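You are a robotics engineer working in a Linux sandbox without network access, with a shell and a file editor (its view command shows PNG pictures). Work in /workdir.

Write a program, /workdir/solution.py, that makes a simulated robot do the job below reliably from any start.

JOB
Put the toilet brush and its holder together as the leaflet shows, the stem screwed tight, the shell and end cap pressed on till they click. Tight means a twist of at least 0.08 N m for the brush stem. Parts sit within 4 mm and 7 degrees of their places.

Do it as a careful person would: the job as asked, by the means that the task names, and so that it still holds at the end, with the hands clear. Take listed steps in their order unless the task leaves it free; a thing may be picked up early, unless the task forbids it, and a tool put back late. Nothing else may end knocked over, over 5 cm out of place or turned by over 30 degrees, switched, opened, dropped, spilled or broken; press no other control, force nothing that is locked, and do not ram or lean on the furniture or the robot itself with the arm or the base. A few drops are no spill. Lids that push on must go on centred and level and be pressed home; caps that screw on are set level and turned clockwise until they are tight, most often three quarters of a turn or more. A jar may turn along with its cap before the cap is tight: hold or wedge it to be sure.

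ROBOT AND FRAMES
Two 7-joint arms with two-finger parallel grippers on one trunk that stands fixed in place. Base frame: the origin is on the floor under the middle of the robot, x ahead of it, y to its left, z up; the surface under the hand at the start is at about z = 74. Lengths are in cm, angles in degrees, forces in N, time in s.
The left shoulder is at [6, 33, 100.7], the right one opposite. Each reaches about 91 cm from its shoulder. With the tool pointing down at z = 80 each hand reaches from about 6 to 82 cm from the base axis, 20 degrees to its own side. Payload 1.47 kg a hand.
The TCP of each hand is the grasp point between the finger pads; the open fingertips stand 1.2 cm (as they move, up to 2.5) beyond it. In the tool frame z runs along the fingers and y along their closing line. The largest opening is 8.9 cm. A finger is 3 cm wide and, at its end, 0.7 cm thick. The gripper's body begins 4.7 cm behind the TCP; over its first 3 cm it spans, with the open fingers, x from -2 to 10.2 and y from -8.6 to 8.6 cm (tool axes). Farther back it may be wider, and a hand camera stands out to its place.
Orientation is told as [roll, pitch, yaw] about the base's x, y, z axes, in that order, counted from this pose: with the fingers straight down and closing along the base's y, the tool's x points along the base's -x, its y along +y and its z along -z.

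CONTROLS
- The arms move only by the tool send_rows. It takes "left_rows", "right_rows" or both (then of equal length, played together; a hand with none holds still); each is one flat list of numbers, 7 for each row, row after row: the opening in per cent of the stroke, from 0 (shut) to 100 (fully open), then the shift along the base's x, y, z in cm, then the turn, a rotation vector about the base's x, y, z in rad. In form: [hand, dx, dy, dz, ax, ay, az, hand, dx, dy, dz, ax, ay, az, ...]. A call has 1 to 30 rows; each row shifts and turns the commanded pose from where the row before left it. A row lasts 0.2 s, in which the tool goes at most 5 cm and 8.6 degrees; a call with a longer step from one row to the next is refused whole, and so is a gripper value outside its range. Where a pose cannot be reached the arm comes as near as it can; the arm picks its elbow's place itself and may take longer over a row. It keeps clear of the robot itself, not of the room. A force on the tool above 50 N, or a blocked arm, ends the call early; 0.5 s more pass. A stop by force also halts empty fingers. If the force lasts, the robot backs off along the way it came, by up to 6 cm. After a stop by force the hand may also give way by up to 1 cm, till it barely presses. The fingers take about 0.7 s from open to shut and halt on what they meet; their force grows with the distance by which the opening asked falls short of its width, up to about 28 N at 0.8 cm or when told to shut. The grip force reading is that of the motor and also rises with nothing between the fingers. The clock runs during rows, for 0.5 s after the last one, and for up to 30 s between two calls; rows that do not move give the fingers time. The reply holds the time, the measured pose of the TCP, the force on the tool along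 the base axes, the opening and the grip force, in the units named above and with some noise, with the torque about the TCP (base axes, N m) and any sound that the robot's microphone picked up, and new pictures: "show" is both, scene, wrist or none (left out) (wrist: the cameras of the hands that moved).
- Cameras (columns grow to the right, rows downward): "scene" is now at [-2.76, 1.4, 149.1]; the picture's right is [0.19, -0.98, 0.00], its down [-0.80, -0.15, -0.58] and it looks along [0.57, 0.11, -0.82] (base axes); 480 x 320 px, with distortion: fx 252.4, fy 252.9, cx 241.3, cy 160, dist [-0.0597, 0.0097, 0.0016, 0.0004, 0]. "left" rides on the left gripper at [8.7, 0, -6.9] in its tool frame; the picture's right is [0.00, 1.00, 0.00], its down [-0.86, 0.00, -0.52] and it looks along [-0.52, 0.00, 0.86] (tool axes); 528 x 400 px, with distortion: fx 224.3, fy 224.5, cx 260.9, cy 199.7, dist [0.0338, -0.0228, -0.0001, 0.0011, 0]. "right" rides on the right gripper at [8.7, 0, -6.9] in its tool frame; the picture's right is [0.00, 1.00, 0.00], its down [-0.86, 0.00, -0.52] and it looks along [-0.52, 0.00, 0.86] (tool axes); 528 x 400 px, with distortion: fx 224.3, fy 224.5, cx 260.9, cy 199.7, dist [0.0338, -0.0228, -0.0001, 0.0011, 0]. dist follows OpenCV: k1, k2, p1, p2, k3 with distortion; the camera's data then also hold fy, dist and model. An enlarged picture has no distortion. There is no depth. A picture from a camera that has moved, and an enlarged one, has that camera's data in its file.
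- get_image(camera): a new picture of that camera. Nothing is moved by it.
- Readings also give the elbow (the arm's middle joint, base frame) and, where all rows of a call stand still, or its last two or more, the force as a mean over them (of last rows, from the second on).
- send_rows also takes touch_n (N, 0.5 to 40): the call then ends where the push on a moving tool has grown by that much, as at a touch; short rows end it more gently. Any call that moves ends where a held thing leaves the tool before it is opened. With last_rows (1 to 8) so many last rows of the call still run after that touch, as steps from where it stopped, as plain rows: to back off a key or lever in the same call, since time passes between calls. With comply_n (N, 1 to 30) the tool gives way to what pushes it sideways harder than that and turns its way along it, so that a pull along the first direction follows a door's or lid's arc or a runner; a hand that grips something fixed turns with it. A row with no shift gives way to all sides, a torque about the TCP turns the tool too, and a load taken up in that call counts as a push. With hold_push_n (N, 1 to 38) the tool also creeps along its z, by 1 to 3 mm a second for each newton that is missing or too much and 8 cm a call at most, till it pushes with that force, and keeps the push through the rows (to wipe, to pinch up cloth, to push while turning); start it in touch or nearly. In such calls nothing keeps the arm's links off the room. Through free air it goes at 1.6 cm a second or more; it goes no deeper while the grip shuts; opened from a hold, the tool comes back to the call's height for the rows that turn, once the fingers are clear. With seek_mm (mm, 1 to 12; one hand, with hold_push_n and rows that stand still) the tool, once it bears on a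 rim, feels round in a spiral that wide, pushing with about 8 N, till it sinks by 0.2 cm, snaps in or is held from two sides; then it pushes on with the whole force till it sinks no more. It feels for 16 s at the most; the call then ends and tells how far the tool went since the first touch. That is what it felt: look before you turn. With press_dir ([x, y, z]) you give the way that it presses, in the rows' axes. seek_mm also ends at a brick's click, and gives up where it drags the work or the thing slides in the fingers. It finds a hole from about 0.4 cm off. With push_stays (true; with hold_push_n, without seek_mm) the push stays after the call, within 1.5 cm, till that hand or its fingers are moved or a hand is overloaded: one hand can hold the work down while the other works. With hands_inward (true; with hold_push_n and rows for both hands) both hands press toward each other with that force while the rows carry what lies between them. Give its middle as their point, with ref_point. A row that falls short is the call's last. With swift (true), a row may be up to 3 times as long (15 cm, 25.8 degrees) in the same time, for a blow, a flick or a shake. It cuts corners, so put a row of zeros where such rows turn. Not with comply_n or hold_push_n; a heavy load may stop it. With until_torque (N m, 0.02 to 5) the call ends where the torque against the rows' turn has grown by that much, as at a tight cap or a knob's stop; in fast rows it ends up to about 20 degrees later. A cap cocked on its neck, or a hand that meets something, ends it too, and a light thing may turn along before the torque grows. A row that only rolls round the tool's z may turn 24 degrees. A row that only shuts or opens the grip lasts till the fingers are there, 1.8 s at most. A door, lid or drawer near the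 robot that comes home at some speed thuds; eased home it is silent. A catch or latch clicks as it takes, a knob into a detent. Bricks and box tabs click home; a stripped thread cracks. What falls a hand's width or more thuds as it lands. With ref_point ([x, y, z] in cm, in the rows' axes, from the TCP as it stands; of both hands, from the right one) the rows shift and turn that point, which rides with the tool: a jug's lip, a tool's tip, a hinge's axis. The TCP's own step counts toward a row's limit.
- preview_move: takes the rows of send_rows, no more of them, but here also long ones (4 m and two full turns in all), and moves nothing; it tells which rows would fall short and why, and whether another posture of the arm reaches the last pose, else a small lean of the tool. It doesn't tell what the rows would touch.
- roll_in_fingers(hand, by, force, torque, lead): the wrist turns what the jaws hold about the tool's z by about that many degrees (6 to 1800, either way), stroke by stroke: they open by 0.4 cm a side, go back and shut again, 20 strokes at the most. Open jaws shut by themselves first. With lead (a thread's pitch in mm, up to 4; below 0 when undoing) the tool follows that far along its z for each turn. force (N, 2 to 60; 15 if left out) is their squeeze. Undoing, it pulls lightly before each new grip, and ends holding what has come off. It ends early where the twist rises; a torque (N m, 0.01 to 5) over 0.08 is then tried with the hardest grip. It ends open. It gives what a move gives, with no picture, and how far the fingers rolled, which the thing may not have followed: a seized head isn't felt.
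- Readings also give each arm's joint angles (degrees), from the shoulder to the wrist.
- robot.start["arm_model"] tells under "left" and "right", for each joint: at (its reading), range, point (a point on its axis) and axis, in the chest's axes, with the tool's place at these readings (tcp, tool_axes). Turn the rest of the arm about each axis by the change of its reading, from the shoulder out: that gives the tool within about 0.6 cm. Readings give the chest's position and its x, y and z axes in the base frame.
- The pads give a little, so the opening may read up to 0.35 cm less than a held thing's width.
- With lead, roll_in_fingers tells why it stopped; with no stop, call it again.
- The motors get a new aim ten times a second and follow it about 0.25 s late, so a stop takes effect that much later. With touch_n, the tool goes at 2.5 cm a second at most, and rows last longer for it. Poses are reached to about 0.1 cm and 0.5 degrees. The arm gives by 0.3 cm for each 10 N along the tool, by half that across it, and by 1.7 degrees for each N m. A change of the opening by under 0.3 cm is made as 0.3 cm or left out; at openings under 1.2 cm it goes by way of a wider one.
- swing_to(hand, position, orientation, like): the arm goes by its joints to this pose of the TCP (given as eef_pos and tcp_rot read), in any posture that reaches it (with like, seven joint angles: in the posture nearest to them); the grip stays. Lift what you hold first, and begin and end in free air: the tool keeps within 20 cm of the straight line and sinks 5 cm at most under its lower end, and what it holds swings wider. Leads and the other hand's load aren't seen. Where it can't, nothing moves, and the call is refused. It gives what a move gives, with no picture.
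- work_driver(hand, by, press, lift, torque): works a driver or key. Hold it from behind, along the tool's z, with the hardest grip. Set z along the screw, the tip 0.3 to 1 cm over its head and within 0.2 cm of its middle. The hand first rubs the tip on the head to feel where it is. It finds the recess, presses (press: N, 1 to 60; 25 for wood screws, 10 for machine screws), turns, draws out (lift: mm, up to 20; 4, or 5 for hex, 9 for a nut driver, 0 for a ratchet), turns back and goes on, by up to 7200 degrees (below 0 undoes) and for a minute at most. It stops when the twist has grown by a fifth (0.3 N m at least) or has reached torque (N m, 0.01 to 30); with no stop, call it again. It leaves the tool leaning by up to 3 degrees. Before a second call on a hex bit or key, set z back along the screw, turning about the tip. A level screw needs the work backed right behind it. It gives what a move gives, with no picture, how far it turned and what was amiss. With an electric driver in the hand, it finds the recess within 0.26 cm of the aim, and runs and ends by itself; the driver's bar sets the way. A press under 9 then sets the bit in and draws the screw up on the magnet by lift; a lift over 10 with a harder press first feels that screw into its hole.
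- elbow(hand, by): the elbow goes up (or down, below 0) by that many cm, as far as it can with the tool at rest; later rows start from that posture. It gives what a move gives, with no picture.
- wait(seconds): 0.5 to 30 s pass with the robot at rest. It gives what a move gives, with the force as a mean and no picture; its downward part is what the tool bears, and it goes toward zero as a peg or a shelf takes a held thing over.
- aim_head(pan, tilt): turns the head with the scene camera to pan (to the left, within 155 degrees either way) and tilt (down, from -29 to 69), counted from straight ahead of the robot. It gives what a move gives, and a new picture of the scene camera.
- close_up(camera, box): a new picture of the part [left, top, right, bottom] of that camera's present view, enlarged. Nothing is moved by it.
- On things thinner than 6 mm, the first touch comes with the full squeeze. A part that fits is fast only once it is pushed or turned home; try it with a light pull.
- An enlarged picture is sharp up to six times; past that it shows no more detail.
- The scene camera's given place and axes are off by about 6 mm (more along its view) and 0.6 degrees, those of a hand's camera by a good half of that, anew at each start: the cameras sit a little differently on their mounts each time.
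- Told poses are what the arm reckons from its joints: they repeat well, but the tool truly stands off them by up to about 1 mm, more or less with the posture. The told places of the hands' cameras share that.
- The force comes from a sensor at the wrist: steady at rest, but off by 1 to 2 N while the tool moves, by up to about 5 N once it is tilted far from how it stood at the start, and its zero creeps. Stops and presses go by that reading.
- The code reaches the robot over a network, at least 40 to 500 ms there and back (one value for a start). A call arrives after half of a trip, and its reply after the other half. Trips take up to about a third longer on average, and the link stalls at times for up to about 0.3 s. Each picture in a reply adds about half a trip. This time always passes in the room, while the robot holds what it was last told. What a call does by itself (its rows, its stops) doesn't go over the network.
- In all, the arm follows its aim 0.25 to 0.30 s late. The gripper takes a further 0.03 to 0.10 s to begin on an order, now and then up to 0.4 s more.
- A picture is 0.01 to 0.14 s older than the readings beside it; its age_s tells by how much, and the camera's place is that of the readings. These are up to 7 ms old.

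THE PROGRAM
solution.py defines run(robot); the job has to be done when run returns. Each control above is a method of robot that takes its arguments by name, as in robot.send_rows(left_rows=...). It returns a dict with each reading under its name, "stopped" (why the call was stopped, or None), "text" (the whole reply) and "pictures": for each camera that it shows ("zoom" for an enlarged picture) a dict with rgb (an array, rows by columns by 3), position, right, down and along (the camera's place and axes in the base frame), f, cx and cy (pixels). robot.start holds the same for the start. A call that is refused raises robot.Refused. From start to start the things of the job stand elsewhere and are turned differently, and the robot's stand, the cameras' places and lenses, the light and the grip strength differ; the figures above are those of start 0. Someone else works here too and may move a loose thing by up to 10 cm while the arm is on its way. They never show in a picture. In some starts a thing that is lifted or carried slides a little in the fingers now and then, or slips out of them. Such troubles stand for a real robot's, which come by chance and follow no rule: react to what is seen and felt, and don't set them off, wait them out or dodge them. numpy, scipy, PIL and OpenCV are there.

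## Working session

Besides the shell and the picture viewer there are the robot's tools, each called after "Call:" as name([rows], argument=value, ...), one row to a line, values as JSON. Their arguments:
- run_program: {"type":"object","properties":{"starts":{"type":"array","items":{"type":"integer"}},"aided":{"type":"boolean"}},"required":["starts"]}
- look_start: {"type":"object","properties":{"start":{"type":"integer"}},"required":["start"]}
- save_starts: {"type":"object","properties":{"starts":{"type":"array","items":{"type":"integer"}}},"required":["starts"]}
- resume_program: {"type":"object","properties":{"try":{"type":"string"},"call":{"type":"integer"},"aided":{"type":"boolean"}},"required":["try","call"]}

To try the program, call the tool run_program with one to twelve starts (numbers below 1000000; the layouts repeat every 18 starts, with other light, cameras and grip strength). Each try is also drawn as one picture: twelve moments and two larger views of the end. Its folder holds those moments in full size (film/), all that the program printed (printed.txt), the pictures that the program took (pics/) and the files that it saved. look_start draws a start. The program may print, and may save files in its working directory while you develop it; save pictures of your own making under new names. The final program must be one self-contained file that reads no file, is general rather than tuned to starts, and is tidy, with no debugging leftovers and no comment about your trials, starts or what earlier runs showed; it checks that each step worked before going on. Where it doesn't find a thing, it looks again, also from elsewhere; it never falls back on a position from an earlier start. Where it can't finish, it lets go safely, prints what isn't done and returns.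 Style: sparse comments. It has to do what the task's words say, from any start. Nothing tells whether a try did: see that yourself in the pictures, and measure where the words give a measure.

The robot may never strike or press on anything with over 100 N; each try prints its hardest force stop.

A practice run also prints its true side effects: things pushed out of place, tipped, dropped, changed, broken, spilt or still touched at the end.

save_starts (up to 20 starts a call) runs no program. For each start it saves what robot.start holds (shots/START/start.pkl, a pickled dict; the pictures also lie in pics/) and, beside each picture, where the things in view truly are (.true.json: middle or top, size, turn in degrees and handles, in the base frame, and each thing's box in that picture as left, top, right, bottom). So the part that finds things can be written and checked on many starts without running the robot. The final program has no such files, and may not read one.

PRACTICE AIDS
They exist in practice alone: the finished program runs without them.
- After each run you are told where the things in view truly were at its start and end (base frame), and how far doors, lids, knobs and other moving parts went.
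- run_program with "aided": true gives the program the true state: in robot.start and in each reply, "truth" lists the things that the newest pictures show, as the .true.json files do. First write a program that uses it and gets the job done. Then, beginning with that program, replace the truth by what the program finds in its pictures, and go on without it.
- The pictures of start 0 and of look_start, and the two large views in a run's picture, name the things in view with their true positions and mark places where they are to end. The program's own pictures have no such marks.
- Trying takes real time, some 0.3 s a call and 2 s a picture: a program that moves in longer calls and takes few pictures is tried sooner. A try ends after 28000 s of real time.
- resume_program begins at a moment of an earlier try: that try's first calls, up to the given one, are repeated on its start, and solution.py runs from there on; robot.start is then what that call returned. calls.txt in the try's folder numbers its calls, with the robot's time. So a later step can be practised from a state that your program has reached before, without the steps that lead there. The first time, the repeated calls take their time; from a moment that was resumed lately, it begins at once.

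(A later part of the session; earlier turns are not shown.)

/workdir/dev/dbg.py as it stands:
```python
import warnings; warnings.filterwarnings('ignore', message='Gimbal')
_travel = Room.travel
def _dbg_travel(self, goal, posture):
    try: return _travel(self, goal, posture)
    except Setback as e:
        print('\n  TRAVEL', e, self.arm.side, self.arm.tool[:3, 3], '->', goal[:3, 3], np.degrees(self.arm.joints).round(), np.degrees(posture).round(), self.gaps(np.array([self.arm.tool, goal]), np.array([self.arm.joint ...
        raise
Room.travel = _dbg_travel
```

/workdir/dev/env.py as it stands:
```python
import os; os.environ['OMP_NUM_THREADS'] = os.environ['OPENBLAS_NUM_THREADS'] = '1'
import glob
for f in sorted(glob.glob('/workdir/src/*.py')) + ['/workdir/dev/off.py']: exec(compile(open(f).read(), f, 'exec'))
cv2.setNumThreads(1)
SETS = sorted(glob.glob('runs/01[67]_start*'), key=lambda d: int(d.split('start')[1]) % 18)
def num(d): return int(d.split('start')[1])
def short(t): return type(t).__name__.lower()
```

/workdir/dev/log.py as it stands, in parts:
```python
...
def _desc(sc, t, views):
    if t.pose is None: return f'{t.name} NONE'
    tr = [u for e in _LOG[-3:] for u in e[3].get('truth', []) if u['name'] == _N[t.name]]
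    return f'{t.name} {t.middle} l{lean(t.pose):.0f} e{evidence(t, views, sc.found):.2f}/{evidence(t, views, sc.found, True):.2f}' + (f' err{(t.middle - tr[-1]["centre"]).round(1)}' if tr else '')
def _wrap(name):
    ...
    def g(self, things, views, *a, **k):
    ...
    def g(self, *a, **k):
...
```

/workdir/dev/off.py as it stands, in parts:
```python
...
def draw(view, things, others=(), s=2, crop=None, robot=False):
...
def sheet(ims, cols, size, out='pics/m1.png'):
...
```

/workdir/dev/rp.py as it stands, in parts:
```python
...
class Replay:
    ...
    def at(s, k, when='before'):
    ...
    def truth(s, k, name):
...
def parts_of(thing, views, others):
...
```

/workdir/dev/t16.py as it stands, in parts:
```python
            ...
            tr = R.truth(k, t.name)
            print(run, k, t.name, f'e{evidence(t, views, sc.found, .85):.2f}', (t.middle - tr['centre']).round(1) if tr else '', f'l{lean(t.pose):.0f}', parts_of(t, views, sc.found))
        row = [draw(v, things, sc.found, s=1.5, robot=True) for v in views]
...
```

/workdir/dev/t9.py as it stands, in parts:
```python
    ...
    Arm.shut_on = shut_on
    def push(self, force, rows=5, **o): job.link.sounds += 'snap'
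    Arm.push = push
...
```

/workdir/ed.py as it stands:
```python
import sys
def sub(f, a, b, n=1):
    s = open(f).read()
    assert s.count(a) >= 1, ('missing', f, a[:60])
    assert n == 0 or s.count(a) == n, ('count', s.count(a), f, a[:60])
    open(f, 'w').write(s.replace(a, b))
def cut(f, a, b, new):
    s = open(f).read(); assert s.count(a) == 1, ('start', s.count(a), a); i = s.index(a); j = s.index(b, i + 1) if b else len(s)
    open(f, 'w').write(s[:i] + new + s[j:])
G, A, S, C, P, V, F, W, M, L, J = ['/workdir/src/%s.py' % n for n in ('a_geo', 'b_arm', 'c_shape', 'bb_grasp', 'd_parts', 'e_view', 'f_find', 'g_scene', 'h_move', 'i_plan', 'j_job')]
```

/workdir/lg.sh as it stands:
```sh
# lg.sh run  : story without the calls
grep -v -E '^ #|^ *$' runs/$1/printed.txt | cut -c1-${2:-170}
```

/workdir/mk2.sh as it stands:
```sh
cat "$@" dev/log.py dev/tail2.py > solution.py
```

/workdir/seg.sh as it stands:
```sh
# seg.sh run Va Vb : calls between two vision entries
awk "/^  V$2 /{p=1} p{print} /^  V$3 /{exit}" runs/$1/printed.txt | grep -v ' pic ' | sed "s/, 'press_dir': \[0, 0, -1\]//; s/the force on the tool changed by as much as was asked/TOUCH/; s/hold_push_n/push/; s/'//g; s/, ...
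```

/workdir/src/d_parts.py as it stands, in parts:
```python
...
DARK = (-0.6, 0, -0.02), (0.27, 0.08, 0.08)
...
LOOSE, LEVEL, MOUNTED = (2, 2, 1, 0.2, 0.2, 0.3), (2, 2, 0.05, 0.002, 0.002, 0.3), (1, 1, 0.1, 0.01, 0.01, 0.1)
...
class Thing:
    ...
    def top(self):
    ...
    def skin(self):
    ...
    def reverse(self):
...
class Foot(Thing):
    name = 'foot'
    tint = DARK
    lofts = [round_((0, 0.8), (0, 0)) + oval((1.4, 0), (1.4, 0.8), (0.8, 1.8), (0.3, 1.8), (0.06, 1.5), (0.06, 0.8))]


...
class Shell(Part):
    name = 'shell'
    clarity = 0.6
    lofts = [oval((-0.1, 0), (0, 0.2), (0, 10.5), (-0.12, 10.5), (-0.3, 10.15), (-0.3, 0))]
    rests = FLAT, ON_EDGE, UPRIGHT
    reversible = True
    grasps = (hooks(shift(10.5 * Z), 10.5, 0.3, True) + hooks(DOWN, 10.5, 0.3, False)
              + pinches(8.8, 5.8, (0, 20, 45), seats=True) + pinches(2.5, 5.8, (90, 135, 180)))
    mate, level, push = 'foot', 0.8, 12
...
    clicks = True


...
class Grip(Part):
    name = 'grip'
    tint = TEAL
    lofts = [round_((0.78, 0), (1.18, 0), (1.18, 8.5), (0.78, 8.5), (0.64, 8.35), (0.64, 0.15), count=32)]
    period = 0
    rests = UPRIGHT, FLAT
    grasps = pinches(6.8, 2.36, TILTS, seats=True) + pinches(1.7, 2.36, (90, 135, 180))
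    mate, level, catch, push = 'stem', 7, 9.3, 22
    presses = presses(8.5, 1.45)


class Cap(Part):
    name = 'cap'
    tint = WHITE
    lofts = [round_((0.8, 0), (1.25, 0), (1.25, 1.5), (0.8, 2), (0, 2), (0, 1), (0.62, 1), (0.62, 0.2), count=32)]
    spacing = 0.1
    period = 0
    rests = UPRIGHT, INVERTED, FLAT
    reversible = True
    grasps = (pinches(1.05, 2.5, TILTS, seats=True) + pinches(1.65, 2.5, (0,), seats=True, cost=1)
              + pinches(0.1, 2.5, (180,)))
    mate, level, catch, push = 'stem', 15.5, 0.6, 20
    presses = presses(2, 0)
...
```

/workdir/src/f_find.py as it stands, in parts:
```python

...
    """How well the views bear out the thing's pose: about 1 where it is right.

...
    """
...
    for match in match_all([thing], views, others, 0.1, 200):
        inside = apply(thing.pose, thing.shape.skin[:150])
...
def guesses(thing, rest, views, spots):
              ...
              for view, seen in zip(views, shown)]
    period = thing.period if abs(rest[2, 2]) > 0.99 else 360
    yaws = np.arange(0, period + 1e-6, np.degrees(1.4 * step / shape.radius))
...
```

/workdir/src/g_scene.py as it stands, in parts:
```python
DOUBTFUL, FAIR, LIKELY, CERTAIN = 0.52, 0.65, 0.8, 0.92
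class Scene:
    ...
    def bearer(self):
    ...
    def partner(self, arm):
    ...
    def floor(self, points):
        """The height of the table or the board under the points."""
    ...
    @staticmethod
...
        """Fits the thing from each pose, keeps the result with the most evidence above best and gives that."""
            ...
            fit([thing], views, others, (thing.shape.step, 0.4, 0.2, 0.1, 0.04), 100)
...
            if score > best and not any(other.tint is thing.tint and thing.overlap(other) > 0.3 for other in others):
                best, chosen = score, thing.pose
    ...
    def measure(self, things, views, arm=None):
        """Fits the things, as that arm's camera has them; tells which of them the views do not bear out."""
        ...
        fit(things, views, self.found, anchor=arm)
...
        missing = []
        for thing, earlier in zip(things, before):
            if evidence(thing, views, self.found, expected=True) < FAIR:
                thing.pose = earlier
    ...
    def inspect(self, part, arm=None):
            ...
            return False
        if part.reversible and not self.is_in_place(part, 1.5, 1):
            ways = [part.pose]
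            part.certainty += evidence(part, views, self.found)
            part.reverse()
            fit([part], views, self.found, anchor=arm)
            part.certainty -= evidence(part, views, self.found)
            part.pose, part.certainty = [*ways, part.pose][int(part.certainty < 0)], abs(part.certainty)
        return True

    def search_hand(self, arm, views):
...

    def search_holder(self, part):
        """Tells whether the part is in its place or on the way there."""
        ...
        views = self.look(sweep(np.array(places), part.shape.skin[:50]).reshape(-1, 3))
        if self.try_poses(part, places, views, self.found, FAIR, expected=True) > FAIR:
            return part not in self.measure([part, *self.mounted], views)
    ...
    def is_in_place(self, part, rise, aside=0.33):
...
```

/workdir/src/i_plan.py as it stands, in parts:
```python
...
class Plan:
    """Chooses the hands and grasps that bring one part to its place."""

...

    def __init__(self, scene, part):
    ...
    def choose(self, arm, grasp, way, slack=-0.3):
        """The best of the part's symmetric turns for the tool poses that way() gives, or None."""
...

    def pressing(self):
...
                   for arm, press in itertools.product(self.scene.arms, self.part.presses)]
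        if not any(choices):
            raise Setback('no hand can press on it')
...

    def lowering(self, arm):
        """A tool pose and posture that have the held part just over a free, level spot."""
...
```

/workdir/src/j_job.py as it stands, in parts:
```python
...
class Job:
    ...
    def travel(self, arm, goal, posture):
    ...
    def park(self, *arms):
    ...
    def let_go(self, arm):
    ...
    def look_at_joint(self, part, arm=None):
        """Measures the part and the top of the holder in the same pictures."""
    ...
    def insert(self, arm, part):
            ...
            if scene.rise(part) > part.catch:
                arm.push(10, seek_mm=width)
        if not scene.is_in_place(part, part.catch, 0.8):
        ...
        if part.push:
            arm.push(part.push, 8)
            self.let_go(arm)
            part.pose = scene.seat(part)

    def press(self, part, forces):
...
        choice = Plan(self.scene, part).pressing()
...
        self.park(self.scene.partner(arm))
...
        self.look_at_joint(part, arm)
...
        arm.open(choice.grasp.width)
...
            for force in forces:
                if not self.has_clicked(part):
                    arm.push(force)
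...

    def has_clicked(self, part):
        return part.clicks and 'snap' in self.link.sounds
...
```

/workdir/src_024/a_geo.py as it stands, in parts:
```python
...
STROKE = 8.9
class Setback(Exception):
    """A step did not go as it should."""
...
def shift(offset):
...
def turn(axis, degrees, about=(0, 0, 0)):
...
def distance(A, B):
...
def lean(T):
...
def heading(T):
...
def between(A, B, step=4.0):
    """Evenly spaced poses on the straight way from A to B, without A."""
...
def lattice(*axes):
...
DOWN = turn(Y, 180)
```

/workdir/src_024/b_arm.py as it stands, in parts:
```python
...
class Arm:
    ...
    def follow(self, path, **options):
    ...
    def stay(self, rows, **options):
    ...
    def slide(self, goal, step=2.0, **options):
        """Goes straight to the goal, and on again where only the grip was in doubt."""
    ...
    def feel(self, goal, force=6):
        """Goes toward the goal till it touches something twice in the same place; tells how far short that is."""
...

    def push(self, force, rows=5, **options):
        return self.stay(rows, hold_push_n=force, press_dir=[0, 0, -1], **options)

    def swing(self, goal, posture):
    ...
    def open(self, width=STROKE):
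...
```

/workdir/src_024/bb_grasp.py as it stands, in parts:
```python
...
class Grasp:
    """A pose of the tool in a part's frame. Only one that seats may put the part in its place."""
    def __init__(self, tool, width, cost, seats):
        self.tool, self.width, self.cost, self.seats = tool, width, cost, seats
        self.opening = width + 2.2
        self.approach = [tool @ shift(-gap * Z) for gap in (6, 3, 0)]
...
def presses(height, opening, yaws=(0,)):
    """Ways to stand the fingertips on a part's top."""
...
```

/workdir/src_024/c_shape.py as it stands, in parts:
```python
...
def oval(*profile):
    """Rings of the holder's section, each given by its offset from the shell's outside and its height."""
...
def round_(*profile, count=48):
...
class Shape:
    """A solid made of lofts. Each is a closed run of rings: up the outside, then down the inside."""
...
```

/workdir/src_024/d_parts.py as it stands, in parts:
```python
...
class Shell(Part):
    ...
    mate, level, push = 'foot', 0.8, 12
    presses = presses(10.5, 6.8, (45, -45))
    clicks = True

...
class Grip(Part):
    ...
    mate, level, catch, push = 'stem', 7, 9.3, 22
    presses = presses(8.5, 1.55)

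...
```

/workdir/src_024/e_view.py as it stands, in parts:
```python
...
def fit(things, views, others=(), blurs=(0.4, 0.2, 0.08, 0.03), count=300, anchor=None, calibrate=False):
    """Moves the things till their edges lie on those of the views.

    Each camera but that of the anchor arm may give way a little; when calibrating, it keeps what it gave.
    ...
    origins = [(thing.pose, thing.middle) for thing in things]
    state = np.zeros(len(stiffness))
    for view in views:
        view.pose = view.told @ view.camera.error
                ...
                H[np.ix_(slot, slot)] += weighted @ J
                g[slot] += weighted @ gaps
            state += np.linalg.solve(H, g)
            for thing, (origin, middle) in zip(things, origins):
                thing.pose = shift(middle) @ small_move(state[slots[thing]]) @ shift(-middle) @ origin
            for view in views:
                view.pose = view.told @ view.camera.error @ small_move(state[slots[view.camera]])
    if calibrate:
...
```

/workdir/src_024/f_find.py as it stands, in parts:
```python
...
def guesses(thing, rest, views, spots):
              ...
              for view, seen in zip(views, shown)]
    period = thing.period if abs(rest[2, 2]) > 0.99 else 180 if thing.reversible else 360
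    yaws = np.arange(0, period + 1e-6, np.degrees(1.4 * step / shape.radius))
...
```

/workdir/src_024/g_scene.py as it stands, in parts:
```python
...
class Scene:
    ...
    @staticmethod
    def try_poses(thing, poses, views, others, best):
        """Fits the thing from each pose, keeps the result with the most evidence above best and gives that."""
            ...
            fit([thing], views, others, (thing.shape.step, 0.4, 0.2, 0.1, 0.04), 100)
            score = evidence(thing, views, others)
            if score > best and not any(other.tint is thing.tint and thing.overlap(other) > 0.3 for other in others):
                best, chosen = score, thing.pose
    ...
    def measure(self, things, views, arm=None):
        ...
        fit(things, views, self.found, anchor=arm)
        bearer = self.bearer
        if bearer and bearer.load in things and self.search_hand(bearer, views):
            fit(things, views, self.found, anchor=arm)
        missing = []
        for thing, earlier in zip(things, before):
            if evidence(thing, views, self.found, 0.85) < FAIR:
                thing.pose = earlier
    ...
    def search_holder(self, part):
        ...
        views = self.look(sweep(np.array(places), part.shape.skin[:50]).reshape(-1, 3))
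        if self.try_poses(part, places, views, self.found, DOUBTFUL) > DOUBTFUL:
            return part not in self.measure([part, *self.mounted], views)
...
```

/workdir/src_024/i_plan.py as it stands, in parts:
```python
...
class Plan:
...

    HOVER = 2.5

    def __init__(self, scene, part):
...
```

View /workdir/pics/m1.png

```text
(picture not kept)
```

```bash
cd /workdir && cat > /tmp/e5.py <<'EOF'
from ed import *
sub(W, """        bearer = self.bearer
        if bearer and bearer.load in things and self.search_hand(bearer, views):
            fit(things, views, self.found, anchor=arm)
""", """        if self.bearer and self.bearer.load in things:
            self.search_hand(self.bearer, views)
            fit(things, views, self.found, (0.15, 0.08, 0.03), anchor=arm)
""")
sub(W, "evidence(thing, views, self.found, 0.85) < FAIR", "evidence(thing, views, self.found, expected=True) < FAIR")
cut(W, "    def search_hand(self", "    def search_holder", '''    def search_hand(self, arm, views):
        """Tries where the arm's load may have slid or swung to between the pads; the less it shows, the farther."""
        score, axis = evidence(arm.load, views, self.found, expected=True), arm.hold[:3, 2]
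        slips = lattice(0.8 * np.arange(-9, 10), (-0.9, 0, 0.9), range(-48, 49, 12))
        slips = slips[np.argsort(np.abs(slips) @ (0.5, 1, 0.08))[:0 if score > CERTAIN else 12 if score > FAIR else 150]]
        poses = [arm.tool @ turn(Y, swing) @ shift(along * axis + aside * np.cross(Y, axis)) @ arm.hold
                 for along, aside, swing in slips]
        self.try_poses(arm.load, poses, views, self.found, score + 0.03, expected=True)

''')
sub(W, "def try_poses(thing, poses, views, others, best):", "def try_poses(thing, poses, views, others, best, expected=False):")
sub(W, "            score = evidence(thing, views, others)\n", "            score = evidence(thing, views, others, expected)\n")
sub(W, "self.found, DOUBTFUL) > DOUBTFUL:", "self.found, FAIR, expected=True) > FAIR:")
cut(F, "def evidence(", "    for match in match_all", '''def evidence(thing, views, others, expected=False):
    """How well the views bear out the thing's pose: about 1 where it is right.

    Where the thing is expected, it matters less whether its colour is right and whether much of it is in sight.
    """
    total, weight, colourless = (0, 0.02, 0.85) if expected else (0, 0.1, 0.4)
''')
sub(F, " else 180 if thing.reversible else 360", " else 360")
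sub(C, "self.opening = width + 2.2", "self.opening = min(width + 2.2, STROKE)")
sub(P, "    presses = presses(10.5, 6.8, (45, -45))\n", "    presses = [Grasp(shift(5.8 * Z) @ DOWN, STROKE, 0, False)]  # with the palm: its rim is too thin for the fingertips\n")
sub(P, "presses(8.5, 1.55)", "presses(8.5, 1.45)")
cut(L, "    def pressing(self", "    def lowering", '''    def pressing(self):
        above = shift(self.STANDOFF * Z) @ self.part.pose
        choices = [self.choose(arm, press, lambda T: [above, shift(Z) @ self.part.pose] @ T @ press.tool, 1)
                   for arm, press in itertools.product(self.scene.arms, self.part.presses)]
        if not any(choices):
            raise Setback('no hand can press on it')
        return min(filter(None, choices), key=lambda choice: choice.cost + 0.02 * distance(choice.arm.tool, above))

''')
sub(L, "    HOVER = 2.5\n", "    HOVER, STANDOFF = 2.5, 7\n")
cut(J, "    def press(self", "    def has_clicked", '''    def press(self, part, forces):
        """Presses on the part's top, harder and harder till it clicks."""
        choice = Plan(self.scene, part).pressing()
        arm, above = choice.arm, shift(Plan.STANDOFF * Z) @ choice.turn @ choice.grasp.tool
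        self.park(self.scene.partner(arm))
        self.travel(arm, part.pose @ above, choice.posture)
        self.look_at_joint(part, arm)
        above = shift(part.top) @ turn(Z, heading(part.pose)) @ shift(-part.shape.box[1] * Z) @ above
        arm.open(choice.grasp.width)
        arm.slide(above)
        if arm.feel(shift(-(Plan.STANDOFF + 0.5) * Z) @ above) < 1.2:
            for force in forces:
                if not self.has_clicked(part):
                    arm.push(force)
        arm.slide(above)

''')
sub('dev/log.py', "evidence(t, views, sc.found, .85)", "evidence(t, views, sc.found, True)")
EOF
PYTHONPATH=. python3 /tmp/e5.py; cat > dev/t17.py <<'EOF'
# replay all measures of runs; print those rejected or off the truth
exec(open('dev/rp.py').read().split("if __name__")[0])
import time
for run in sys.argv[1:]:
    R = Replay(run); sc = R.sc; n = 0; T = 0
    for k, v in enumerate(R.vis):
        if v['fn'] != 'measure': continue
        things, views = R.at(k); t0 = time.process_time(); held = bool(sc.bearer)
        m = sc.measure(things, views, R.arm); dt = time.process_time() - t0; n += 1; T += dt
        joint = len(things) > 1 and things[1] in sc.mounted and things[0] not in sc.mounted
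        for t in things[:1] + [sc.summit] if joint else things[:1] if things[0] not in sc.mounted else []:
            tr = R.truth(k, t.name); err = t.middle - tr['centre'] if tr else np.zeros(3)
            if t in m or norm(err) > 0.45: print(run, k, t.name, 'held' * held, 'MISSING' * (t in m), f'e{evidence(t, views, sc.found, True):.2f}', err.round(1), f'{dt:.1f}s')
    print(run, n, 'measures', round(T), 's')
EOF
(python3 dev/t17.py 024_start0 024_start3 022_start14 > /tmp/a.txt 2>&1 & python3 dev/t17.py 024_start12 024_start6 023_start3 > /tmp/b.txt 2>&1; wait); cat /tmp/a.txt /tmp/b.txt; bash seg.sh 024_start0 76 77 130 | tail -12
```

```text
024_start0 22 shell  MISSING e0.08 [-7.2 -1.3  0.1] 0.1s
024_start0 25 shell  MISSING e0.07 [-7.2 -1.3  0.1] 0.1s
024_start0 79 cap  MISSING e0.47 [-0.1  0.   0. ] 0.0s
024_start0 81 cap  MISSING e0.58 [-0.1 -0.   0.1] 0.0s
024_start0 83 cap  MISSING e0.58 [-0.1 -0.   0.1] 0.0s
024_start0 85 cap  MISSING e0.48 [-0. -0. -0.] 0.0s
024_start0 90 stem held MISSING e0.28 [-0.1  0.1 -0.1] 0.2s
024_start0 93 stem held MISSING e0.18 [-0.2  0.1 -0.1] 0.3s
024_start0 87 measures 17 s
024_start3 42 guard  MISSING e0.04 [2.9 7.2 0.1] 0.1s
024_start3 60 measures 11 s
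022_start14 51 grip  MISSING e0.32 [-0.1 -0.2 -1.9] 0.2s
022_start14 51 stem  MISSING e0.22 [ 0.5 -1.4 -0. ] 0.2s
022_start14 54 stem held MISSING e0.07 [ 0.5 -1.4 -0. ] 0.4s
022_start14 56 stem held MISSING e0.31 [ 0.1 -0.6 -0. ] 0.4s
022_start14 57 stem held MISSING e0.26 [ 0.1 -0.6 -0. ] 0.4s
022_start14 59 stem held MISSING e0.28 [-0.1  0.1  0. ] 0.4s
022_start14 60 stem held MISSING e0.19 [-0.1  0.1  0. ] 0.4s
022_start14 62 stem held MISSING e0.15 [-0.1  0.1  0. ] 0.4s
022_start14 64 stem held MISSING e0.15 [-0.1  0.1  0. ] 0.4s
022_start14 66 stem held MISSING e0.15 [-0.1  0.1  0. ] 0.4s
022_start14 68 stem held MISSING e0.26 [-0.1  0.1  0. ] 0.4s
022_start14 58 measures 14 s
024_start12 45 head held  e0.96 [-0.5 -0.3  0.4] 0.2s
024_start12 46 head held  e0.87 [-0.4 -0.2  0.4] 0.6s
024_start12 77 stem  MISSING e0.05 [ 3.5 -2.  11.3] 0.0s
024_start12 97 cap  MISSING e0.02 [-4.8  2.1  0. ] 0.0s
024_start12 99 measures 24 s
024_start6 46 cap   e0.90 [0.1 0.  0.5] 0.0s
024_start6 50 cap   e0.90 [0.1 0.1 0.5] 0.0s
024_start6 58 cap   e0.90 [0.  0.  0.6] 0.0s
024_start6 66 measures 17 s
023_start3 13 measures 3 s
 #564 t778 send3 R  [49.0,13.22,118.15] [0.2,19.9,-131.0] F [0.6,-0.4,0.1] op 2.49 
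 #565 t780 swin R  [54.46,-1.77,104.96] [0.7,12.5,-106.3] F [0.3,-0.4,-0.3] op 2.49 
 #566 t782 swin R  [51.6,-15.73,93.78] [-2.0,13.3,-88.2] F [0.3,-0.5,0.0] op 0.0 heard: thud | stopped (right hand): the held thin
 #567 t783 send3 R  [51.71,-15.79,97.83] [-2.2,13.4,-88.3] F [0.5,-0.3,-0.5] op 0.0 
>> attempt cap
 #568 t785 swin R  [49.87,-22.38,101.91] [-12.8,10.4,-137.6] F [0.8,-0.2,-0.5] op 0.0 
 #569 t786 swin R  [46.35,-28.42,105.73] [-19.1,-1.9,171.1] F [0.9,-0.3,-0.4] op 0.0 
 #570 t788 swin R  [41.86,-33.12,109.0] [-14.3,-16.8,120.5] F [0.8,-0.3,-0.4] op 0.0 
 #571 t790 swin R  [37.35,-35.89,111.11] [0.2,-23.9,72.0] F [0.9,-0.5,-0.4] op 0.0 
 #572 t791 send2 R  [37.34,-35.82,111.24] [-0.2,-23.4,71.7] F [0.8,-0.3,-0.2] op 0.0 
 #573 t792 send2 R  [37.34,-35.81,111.25] [-0.2,-23.4,71.7] F [0.8,-0.3,-0.2] op 8.89 
  V77 measure lrs foot [48.94 13.13 74.94] l0 e1.04/1.04 err[-0.1  0.   0. ] ; stem [49.02 13.06 98.23] l0 e1.03/1.03 err[-0.1  0.
```

```bash
cd /workdir && cat > dev/t14.py <<'EOF'
exec(open('dev/rp.py').read().split("if __name__")[0])
R = Replay('024_start0'); things, views = R.at(90); sc = R.sc; st = sc.things['stem']
for b in (0.4, 0.2, 0.08, 0.03), (0.15, 0.08, 0.03):
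    fit(things, views, sc.found, b, anchor=R.arm)
    print([(t.name, t.top.round(2).tolist(), round(evidence(t, views, sc.found, True), 2)) for t in things[:1] + things[-4:]], parts_of(st, views, sc.found))
EOF
python3 dev/t14.py
```

```text
[('cap', [48.8, 12.98, 109.08], np.float64(1.17)), ('head', [48.96, 13.12, 91.13], 0.0), ('guard', [48.96, 13.12, 88.23], 0.0), ('stem', [48.84, 12.87, 106.4], np.float64(0.8)), ('grip', [48.75, 12.98, 105.53], np.float64(1.08))] l sh0.14 ed0.93 co0.66 | r sh0.04 ed0.86 co0.01
[('cap', [48.8, 12.98, 109.08], np.float64(1.18)), ('head', [48.96, 13.12, 91.13], 0.0), ('guard', [48.96, 13.12, 88.23], 0.0), ('stem', [48.58, 12.7, 106.39], np.float64(0.35)), ('grip', [48.76, 12.98, 105.53], np.float64(1.08))] l sh0.15 ed0.34 co0.62 | r sh0.07 ed0.56 co0.00
```

```bash
cd /workdir && cat > /tmp/e6.py <<'EOF'
from ed import *
sub(V, """                g[slot] += weighted @ gaps
""", """                g[slot] += weighted @ gaps
            for (lower, upper), axis in itertools.product(zip(stack, stack[1:]), (0, 1)):
                slot, spring = [slots[lower][axis], slots[upper][axis]], np.array([600, -600])
                H[np.ix_(slot, slot)] += [spring, -spring]
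                g[slot] += spring * (upper.middle - lower.middle)[axis]
""")
sub(V, """    state = np.zeros(len(stiffness))
""", """    stack = [thing for thing in things if thing.freedom is MOUNTED]
    state = np.zeros(len(stiffness))
""")
sub(V, '''"""Moves the things till their edges lie on those of the views.
''', '''"""Moves the things till their edges lie on those of the views; mounted ones are drawn to a common axis.
''')
sub(P, """    name = 'foot'
    tint = DARK
""", """    name = 'foot'
    tint = DARK
    freedom = MOUNTED
""")
EOF
PYTHONPATH=. python3 /tmp/e6.py; (python3 dev/t17.py 024_start0 024_start3 022_start5 > /tmp/a.txt 2>&1 & python3 dev/t17.py 024_start12 024_start6 022_start1 > /tmp/b.txt 2>&1; wait); cat /tmp/a.txt /tmp/b.txt | grep -v "start0 .. cap"; cat dev/plan_all.sh; bash dev/plan_all.sh 2>&1 | grep -E "FAIL|Error|TRAVEL" | cut -c1-200
```

```text
024_start0 22 shell  MISSING e0.08 [-7.2 -1.3  0.1] 0.0s
024_start0 25 shell  MISSING e0.07 [-7.2 -1.3  0.1] 0.1s
024_start0 87 measures 16 s
024_start3 42 guard  MISSING e0.04 [2.9 7.2 0.1] 0.0s
024_start3 60 measures 10 s
022_start5 31 stem   e0.99 [-0.3  0.3 -0.1] 0.0s
022_start5 33 measures 5 s
024_start12 45 head held  e0.93 [-0.5 -0.3  0.4] 0.2s
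024_start12 46 head held  e0.85 [-0.4 -0.2  0.4] 0.5s
024_start12 77 stem  MISSING e0.05 [ 3.5 -2.  11.3] 0.0s
024_start12 97 cap  MISSING e0.02 [-4.8  2.1  0. ] 0.0s
024_start12 99 measures 22 s
024_start6 46 cap   e0.90 [0.1 0.  0.5] 0.0s
024_start6 50 cap   e0.90 [0.1 0.1 0.5] 0.0s
024_start6 58 cap   e0.90 [0.  0.  0.6] 0.0s
024_start6 66 measures 16 s
022_start1 38 measures 6 s
(python dev/t9.py 0 1 2 3 4 5 6 7 > /tmp/a.txt 2>&1 & python dev/t9.py 8 9 10 12 13 14 15 > /tmp/b.txt 2>&1; wait); cat /tmp/a.txt /tmp/b.txt | grep -v -E '^   [a-z]+ \[. G c0\.[03] s1 dip[0-9] rel0 z[0-9]+\] [0-9]s' | sed 's/ swings / sw/; s/ rows / r/' | cut -c1-230
```

```bash
cd /workdir && bash lg.sh 024_start6 330 | sed 's/ measure//; s/  */ /g' | grep -E "V46|V47|V48|V58|V59|V60|flip cap" | cut -c1-200; grep -h -E " roll " runs/024_*/printed.txt | sed "s/{'by.*0.11}//" | cut -c1-260; grep -h -B3 -A1 "heard: snap" runs/024_*/printed.txt | grep -E "push|snap" | sed "s/, 'press_dir': \[0, 0, -1\]//" | cut -c1-150
```

```text
 V46 lrs cap [49.75 4.45 75.54] l0 e0.85/0.88 err[0.1 0. 0.5]
 V47 lrs grip [59.16 -4.95 79.07] l0 e1.09/1.09 err[0.2 0. 0.1]
 V48 lrs grip [59.08 -5.03 79.05] l0 e1.04/1.04 err[ 0.1 -0. 0. ]
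 V58 lrs cap [49.74 4.44 75.55] l1 e0.85/0.88 err[0. 0. 0.6]
 flip cap [ 0.01 0. -1. ] 0.065
 V59 lrs cap [49.73 4.29 75.12] l180 e0.68/0.94 err[ 0. -0.1 0.1]
 flip cap [ 0. 0. -1.] 0.052
 V60 lr cap [44.18 -4.42 88. ] l107 e0.64/0.65 err[ 0.2 -0.2 0.1]
 flip cap [ 0.3 -0.91 -0.29] 0.437
 flip cap [-0.01 -0.01 1. ] 0.437
 #475 t648 roll L  [49.0, 13.06, 106.38] [0.3, 0.6, 6.9] F [0.0, -0.4, 0.6] op 1.87 fingers rolled: 1040.0 | strokes: 7
 #476 t669 roll L  [49.01, 13.02, 106.43] [-0.3, -0.1, -158.4] F [0.1, -0.3, 0.8] op 1.87 fingers rolled: 36.0 | strokes: 2 | stopped: the twist at the wrist rose to the torque asked for
 #655 t1003 roll L  [48.83, 16.17, 105.96] [0.2, -0.2, 8.9] F [0.0, 0.3, 0.4] op 1.89 fingers rolled: 1050.0 | strokes: 7
 #656 t1023 roll L  [48.82, 16.2, 105.92] [0.0, 0.1, 158.7] F [0.2, 0.1, 0.2] op 1.89 fingers rolled: 27.0 | strokes: 2 | stopped: the twist at the wrist rose to the torque asked for
 #360 t512 roll R  [48.09, 9.64, 106.32] [0.2, -0.5, 66.7] F [0.4, 0.1, 0.0] op 1.88 fingers rolled: 1060.0 | strokes: 7
 #361 t531 roll R  [48.05, 9.68, 106.3] [-0.1, 0.2, -138.2] F [0.4, 0.0, -0.3] op 1.88 fingers rolled: 10.0 | strokes: 2 | stopped: the twist at the wrist rose to the torque asked for
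 #278 t402 roll L  [59.12, 24.45, 106.06] [0.4, 0.9, 13.2] F [-0.1, 0.0, -0.4] op 1.89 fingers rolled: 1050.0 | strokes: 7
 #279 t421 roll L  [59.11, 24.4, 106.02] [0.1, -1.2, 163.9] F [-0.2, 0.0, -0.4] op 1.89 fingers rolled: 21.0 | strokes: 2 | stopped: the twist at the wrist rose to the torque asked for
 #259 t342 send5 L {'hold_push_n': 15} [49.0, 13.03, 87.3] [0.1, 0.4, 142.3] F [-4.2, 1.1, 15.8] op 6.6 
 #260 t344 send5 L {'hold_push_n': 25} [48.93, 13.08, 87.07] [0.2, 0.1, 142.2] F [-12.0, 5.8, 28.1] op 6.84 heard: snap
 #767 t995 send8 R {'hold_push_n': 20} [47.01, 12.15, 107.78] [-155.6, 88.4, 52.3] F [0.3, 0.7, 18.7] op 2.49 heard: snap
 #282 t416 send5 L {'hold_push_n': 25} [48.97, 14.99, 86.9] [-0.1, 1.0, -178.3] F [-4.9, 5.3, 23.7] op 7.2 
 #283 t418 send5 L {'hold_push_n': 32} [48.87, 14.14, 85.88] [0.9, 1.0, -178.6] F [1.3, -1.3, 1.0] op 6.85 stopped in row 5 (left hand): the held thin
 #284 t420 send5 L {'hold_push_n': 38} [48.94, 14.2, 83.08] [1.0, 1.1, -178.8] F [1.5, -1.8, 4.0] op 7.25 
 #285 t422 send5 L {'hold_push_n': 38} [49.43, 13.39, 81.98] [0.0, 2.3, -179.4] F [-0.9, -10.8, 27.3] op 7.33 heard: snap
 #815 t1222 send5 L {'hold_push_n': 32} [48.94, 16.0, 110.06] [-0.2, 1.8, 152.4] F [-0.3, 0.2, 31.6] op 0.0 
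 #816 t1224 send5 L {'hold_push_n': 38} [49.07, 15.9, 110.01] [-0.3, 2.1, 152.4] F [-0.6, 0.2, 38.1] op 0.0 
 #817 t1226 send5 L {'hold_push_n': 38} [49.07, 15.9, 110.01] [-0.3, 2.1, 152.4] F [-0.6, 0.3, 38.1] op 0.0 
 #818 t1227 send3 L  [48.42, 16.27, 110.32] [0.2, -1.9, 152.6] F [0.3, 0.3, 0.0] op 0.0 heard: snap
 #160 t225 send5 L {'hold_push_n': 15} [48.41, 9.58, 87.33] [0.1, 0.7, 175.0] F [-1.8, 3.1, 15.2] op 6.61 
 #161 t228 send5 L {'hold_push_n': 25} [48.33, 9.52, 87.21] [-0.3, 0.5, 175.1] F [-10.3, 5.7, 30.2] op 6.67 heard: snap
 #451 t646 send5 L {'hold_push_n': 15} [47.99, 9.49, 110.06] [0.3, 0.9, 156.9] F [-1.2, -0.1, 14.8] op 0.0 
 #452 t648 send5 L {'hold_push_n': 25} [48.12, 9.49, 109.95] [0.3, 1.4, 156.9] F [-1.8, 0.7, 23.8] op 0.0 heard: snap
 #94 t126 send5 L {'hold_push_n': 25} [59.82, 24.7, 86.89] [0.4, 0.8, 130.5] F [-8.6, -2.5, 21.4] op 7.23 
 #95 t128 send5 L {'hold_push_n': 32} [60.37, 25.52, 85.81] [-1.4, 1.3, 131.0] F [1.7, 0.6, 1.6] op 7.01 stopped in row 5 (left hand): the held thing 
 #96 t130 send5 L {'hold_push_n': 38} [60.73, 25.62, 83.45] [-1.6, 1.6, 131.2] F [3.8, 2.7, 10.9] op 7.87 
 #97 t132 send5 L {'hold_push_n': 38} [61.05, 25.73, 83.35] [-0.1, 1.9, 131.0] F [-2.6, 6.3, 35.1] op 7.28 heard: snap
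 #477 t666 send5 L {'hold_push_n': 15} [59.12, 24.32, 109.99] [0.3, 0.8, -176.9] F [-0.1, 0.0, 15.7] op 0.0 
 #478 t668 send5 L {'hold_push_n': 25} [59.22, 24.27, 109.93] [0.4, 1.6, -176.9] F [-0.4, 0.1, 24.6] op 0.0 
 #479 t669 send5 L {'hold_push_n': 32} [59.31, 24.23, 109.84] [0.6, 1.9, -176.9] F [-0.6, -0.3, 32.3] op 0.0 heard: snap
```

```bash
cd /workdir && cat > dev/t18.py <<'EOF'
# both ways round
exec(open('dev/rp.py').read().split("if __name__")[0])
ims = []
for spec in sys.argv[1:]:
    run, ks = spec.split(':'); R = Replay(run); sc = R.sc
    for k in map(int, ks.split(',')):
        things, views = R.at(k); t = things[0]
        for way in range(2):
            fit([t], views, sc.found, anchor=R.arm); tr = R.truth(k, t.name)
            print(run, k, t.name, f'e{evidence(t, views, sc.found):.2f}/{evidence(t, views, sc.found, True):.2f}', (t.middle - tr['centre']).round(1) if tr else '', f'l{lean(t.pose):.0f}', parts_of(t, views, sc.found))
            ims += [draw(v, [t], sc.found, s=1.5, robot=True) for v in views]; t.reverse()
h, w = ims[0].shape[:2]
sheet([im[im.shape[0] // 5:-im.shape[0] // 5, im.shape[1] // 5:-im.shape[1] // 5] for im in ims[:12]], 6, (260, 200))
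EOF
python3 dev/t18.py 024_start6:58,59
```

```text
024_start6 58 cap e0.85/0.90 [0.  0.  0.6] l1 l sh1.00 ed0.86 co0.32 | r sh1.00 ed0.80 co0.40 | s sh1.00 ed1.06 co0.48
024_start6 58 cap e0.91/0.95 [0.  0.  0.1] l179 l sh1.00 ed0.93 co0.37 | r sh1.00 ed0.87 co0.39 | s sh1.00 ed1.08 co0.46
024_start6 59 cap e0.68/0.97 [ 0.  -0.1  0.1] l180 l sh1.00 ed0.98 co0.24 | r sh1.00 ed0.93 co0.11 | s sh1.00 ed1.01 co0.27
024_start6 59 cap e0.69/1.03 [ 0.  -0.1  0.6] l0 l sh1.00 ed1.09 co0.21 | r sh1.00 ed0.94 co0.10 | s sh1.00 ed1.07 co0.26
```

View /workdir/pics/m1.png

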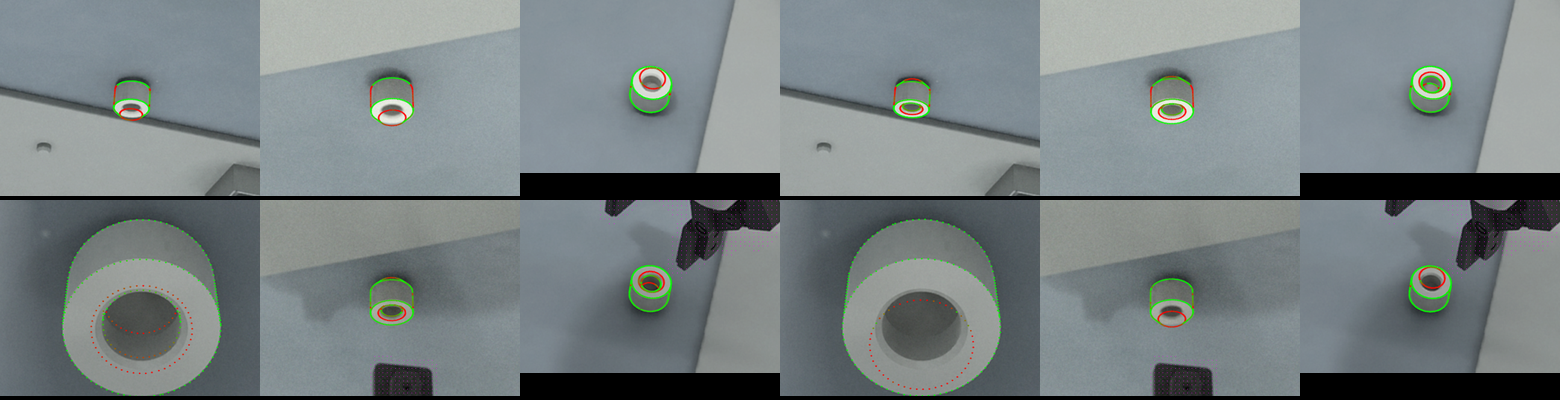

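```bash
cd /workdir && cat > dev/t19.py <<'EOF'
exec(open('dev/rp.py').read().split("if __name__")[0])
def tune(specs, make, p, steps):
    data = []
    for run, k in specs:
        R = Replay(run); things, views = R.at(k); t = things[0]; fit([t], views, R.sc.found); data.append((t, t.pose, views, R.sc.found))
    def score(p):
        sh = Shape(*make(*p), spacing=data[0][0].spacing); out = []
        for t, P, views, found in data:
            t.shape, t.pose = sh, P; fit([t], views, found, (0.08, 0.03, 0.02)); out.append(evidence(t, views, found, True))
        return np.mean(out), np.round(out, 2)
    p = np.array(p, float); best, o = score(p); print('start', p, round(best, 3), o)
    for f in (2, 1, 1, 0.5):
        for i, s in enumerate(steps):
            for d in (1, -1):
                while True:
                    q = p.copy(); q[i] += d * s * f; b, oo = score(q)
                    if b <= best + 0.001: break
                    p, best, o = q, b, oo
    print('end', p.round(3), round(best, 3), o)
if sys.argv[1] == 'cap':
    tune([('024_start6', 59), ('024_start6', 60)], lambda a, b, c, d, e, f: [round_((a, 0), (1.25, 0), (1.25, e), (f, 2), (0, 2), (0, d), (b, d), (b, c), count=32)], (0.72, 0.61, 0.12, 1.5, 1.5, 0.8), (0.02, 0.02, 0.03, 0.1, 0.03, 0.03))
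else:
    tune([('024_start0', 15), ('024_start12', 15), ('024_start12', 14), ('024_start6', 15), ('024_start12', 17), ('024_start12', 33), ('024_start3', 14)], lambda a, b, c, d, w: [oval((-a, 0), (0, b), (0, 10.5), (-c, 10.5), (-w, 10.5 - d), (-w, 0))], (0.1, 0.2, 0.12, 0.35, 0.3), (0.02, 0.04, 0.02, 0.05, 0.02))
EOF
(python3 dev/t19.py cap > /tmp/a.txt 2>&1 & python3 dev/t19.py shell > /tmp/b.txt 2>&1; wait); cat /tmp/a.txt /tmp/b.txt
```

```text
start [0.72 0.61 0.12 1.5  1.5  0.8 ] 0.924 [1.15 0.69]
end [0.72 0.61 0.12 1.5  1.5  0.8 ] 0.924 [1.15 0.69]
start [0.1  0.2  0.12 0.35 0.3 ] 0.942 [0.97 0.69 1.03 1.07 1.04 0.95 0.84]
end [0.12 0.06 0.21 0.33 0.3 ] 1.161 [1.19 0.86 1.27 1.29 1.38 1.24 0.89]
```

```bash
cd /workdir && cat > dev/t20.py <<'EOF'
exec(open('dev/rp.py').read().split("if __name__")[0])
make = lambda a, b, c, d, w: [oval((-a, 0), (0, b), (0, 10.5), (-c, 10.5), (-w, 10.5 - d), (-w, 0))]
data = []
for run in ['022_start1', '022_start5', '022_start14'] + ['023_start%d' % s for s in (0, 2, 3, 4, 6, 8, 10, 11, 12)]:
    R = Replay(run)
    for k in [k for k, v in enumerate(R.vis) if v['fn'] == 'measure' and v['things'] == ['shell']][:2]:
        things, views = R.at(k + 0); t = things[0]
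        ks = [j for j, v in enumerate(R.vis) if v['fn'] == 'measure' and v['things'] == ['shell']]
        data.append((t, R.vis[ks[1]]['before']['shell'], views, R.sc.found, R.arm))
for p in eval(sys.argv[1]):
    sh = Shape(*make(*p)); m = []; e = []
    for t, P, views, found, arm in data:
        t.shape, t.pose = sh, P; fit([t], views, found, anchor=arm); a = evidence(t, views, found, True); t.reverse(); fit([t], views, found, anchor=arm); m.append(a - evidence(t, views, found, True)); e.append(a)
    print(p, 'ev', round(np.mean(e), 2), 'margins', (np.reshape(m, (-1, 2)).T * 100).round().astype(int).tolist())
EOF
(python3 dev/t20.py "[(0.1,0.2,0.12,0.35,0.3),(0.12,0.06,0.21,0.33,0.3),(0.12,0.15,0.21,0.33,0.3)]" > /tmp/a.txt 2>&1 & python3 dev/t20.py "[(0.1,0.3,0.2,0.3,0.3),(0.1,0.1,0.2,0.3,0.3),(0.1,0.2,0.2,0.3,0.3)]" > /tmp/b.txt 2>&1; wait); cat /tmp/a.txt /tmp/b.txt
```

```text
(0.1, 0.2, 0.12, 0.35, 0.3) ev 1.05 margins [[15, 16, 10, 13, 9, 16, 8, 6, 14, 8, 12, 10], [2, 7, 11, 9, 16, 11, 5, 5, 17, 10, 3, 14]]
(0.12, 0.06, 0.21, 0.33, 0.3) ev 1.17 margins [[17, -2, 3, -3, 13, 5, 13, 0, 1, 12, 12, 10], [32, 11, 7, 7, 15, 4, 14, 6, -5, 13, 11, 10]]
(0.12, 0.15, 0.21, 0.33, 0.3) ev 1.16 margins [[17, 5, 3, 3, 22, 13, 19, 6, 2, 18, 10, 14], [32, 12, 14, 15, 21, 8, 24, 12, -14, 17, 7, 17]]
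(0.1, 0.3, 0.2, 0.3, 0.3) ev 1.23 margins [[18, 9, 10, 8, 17, 13, 16, 3, 10, 15, 16, 23], [20, 12, 16, 14, 18, 12, 6, 12, 7, 16, 10, 22]]
(0.1, 0.1, 0.2, 0.3, 0.3) ev 1.16 margins [[20, -3, 5, -2, 14, 8, 19, 4, -2, 13, 11, 12], [28, 8, 11, 12, 14, 5, 20, 7, -1, 11, 15, 15]]
(0.1, 0.2, 0.2, 0.3, 0.3) ev 1.15 margins [[24, 7, 5, 7, 21, 11, 24, 5, 6, 17, 12, 24], [36, 20, 16, 18, 24, 6, 21, 15, -6, 22, 9, 24]]
```

```bash
cd /workdir && cat > /tmp/e7.py <<'EOF'
from ed import *
sub(P, "oval((-0.1, 0), (0, 0.2), (0, 10.5), (-0.12, 10.5), (-0.3, 10.15), (-0.3, 0))", "oval((-0.1, 0), (0, 0.3), (0, 10.5), (-0.2, 10.5), (-0.3, 10.2), (-0.3, 0))")
sub(P, "    name = 'shell'\n    clarity = 0.6\n", "    name = 'shell'\n    clarity = 0.65\n")
sub(P, "round_((0.8, 0), (1.25, 0), (1.25, 1.5), (0.8, 2), (0, 2), (0, 1), (0.62, 1), (0.62, 0.2), count=32)", "round_((0.72, 0), (1.25, 0), (1.25, 1.5), (0.8, 2), (0, 2), (0, 1.5), (0.61, 1.5), (0.61, 0.12), count=32)")
cut(W, "        if part.reversible and not self.is_in_place", "    def search_hand", '''        if part.reversible and not self.is_in_place(part, 1.5, 1):
            ways = [part.pose]
            part.certainty += self.credit(part, views)
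            part.reverse()
            fit([part], views, self.found, anchor=arm)
            part.certainty -= self.credit(part, views)
            part.pose, part.certainty = [*ways, part.pose][int(part.certainty < 0)], abs(part.certainty)
        return True

    def credit(self, part, views):
        """The evidence for a part's pose, less where that has it floating over the table or sunk into it."""
        gap = abs((part.skin[:, 2] - self.floor(part.skin)).min())
        return evidence(part, views, self.found, expected=True) - 0.4 * np.clip(gap - 0.3, 0, 0.5)

''')
sub(A, '''    def push(self, force, rows=5, **options):
        return self.stay(rows, hold_push_n=force, press_dir=[0, 0, -1], **options)
''', '''    def push(self, force, line, **options):
        """Pushes down the vertical through the pose line, making up for what the arm has given sideways so far."""
        goal = shift((self.tool - line)[2, 3] * Z) @ line
        return self.follow(between(self.tool, goal, 0.4) + [goal] * 5, hold_push_n=force, press_dir=[0, 0, -1], **options)
''')
sub(J, "arm.push(10, seek_mm=width)", "arm.push(10, arm.tool, seek_mm=width)")
sub(J, """            arm.push(part.push, 8)
            self.let_go(arm)
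""", """            self.bear_down(arm, part, (0.8 * part.push, part.push))
            self.let_go(arm)
""")
sub(J, """            for force in forces:
                if not self.has_clicked(part):
                    arm.push(force)
""", """            self.bear_down(arm, part, forces)
""")
sub(J, '''    def press(self, part, forces):
        """Presses on the part's top, harder and harder till it clicks."""
''', '''    def bear_down(self, arm, part, forces):
        """Pushes with each of the forces in turn, or till the part clicks, and eases off."""
        line = arm.tool
        for force in forces:
            if self.has_clicked(part) or arm.push(force, line):
                break
        arm.push(2, line)

    def press(self, part, forces):
        """Presses on the part's top with an empty hand."""
''')
sub('dev/t9.py', "def push(self, force, rows=5, **o)", "def push(self, force, line, **o)")
EOF
PYTHONPATH=. python3 /tmp/e7.py; python3 dev/t18.py 024_start6:58,59 | cut -c1-70; python3 dev/t9.py 6 | cut -c1-150; bash mk2.sh src/*.py
```

```text
024_start6 58 cap e0.86/0.90 [0.  0.  0.6] l1 l sh1.00 ed0.85 co0.36 |
024_start6 58 cap e0.99/1.07 [0.  0.  0.1] l179 l sh1.00 ed1.06 co0.34
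024_start6 59 cap e0.74/1.15 [ 0.  -0.1  0.1] l180 l sh1.00 ed1.22 co0
024_start6 59 cap e0.68/1.03 [ 0.  -0.1  0.6] l0 l sh1.00 ed1.09 co0.1
layout 6
   shell [L H c0.9 s1 dip47 rel18 z86] 2s rows 59 swings 15
   cup [L G c0.3 s1 dip1 rel0 z85] 2s rows 63 swings 13
   head [L G c0.0 s1 dip0 rel0 z86] 2s rows 64 swings 7
   guard [L G c0.3 s1 dip0 rel0 z78] 1s rows 59 swings 6
   stem [R G c0.3 s0 dip70 rel70 z85] [L G c0.0 s1 dip48 rel0 z93] 5s rows 77 swings 18
   grip [L G c0.0 s1 dip0 rel0 z82] 2s rows 71 swings 7
   cap [L G c0.3 s1 dip4 rel0 z77] 2s rows 55 swings 5
```

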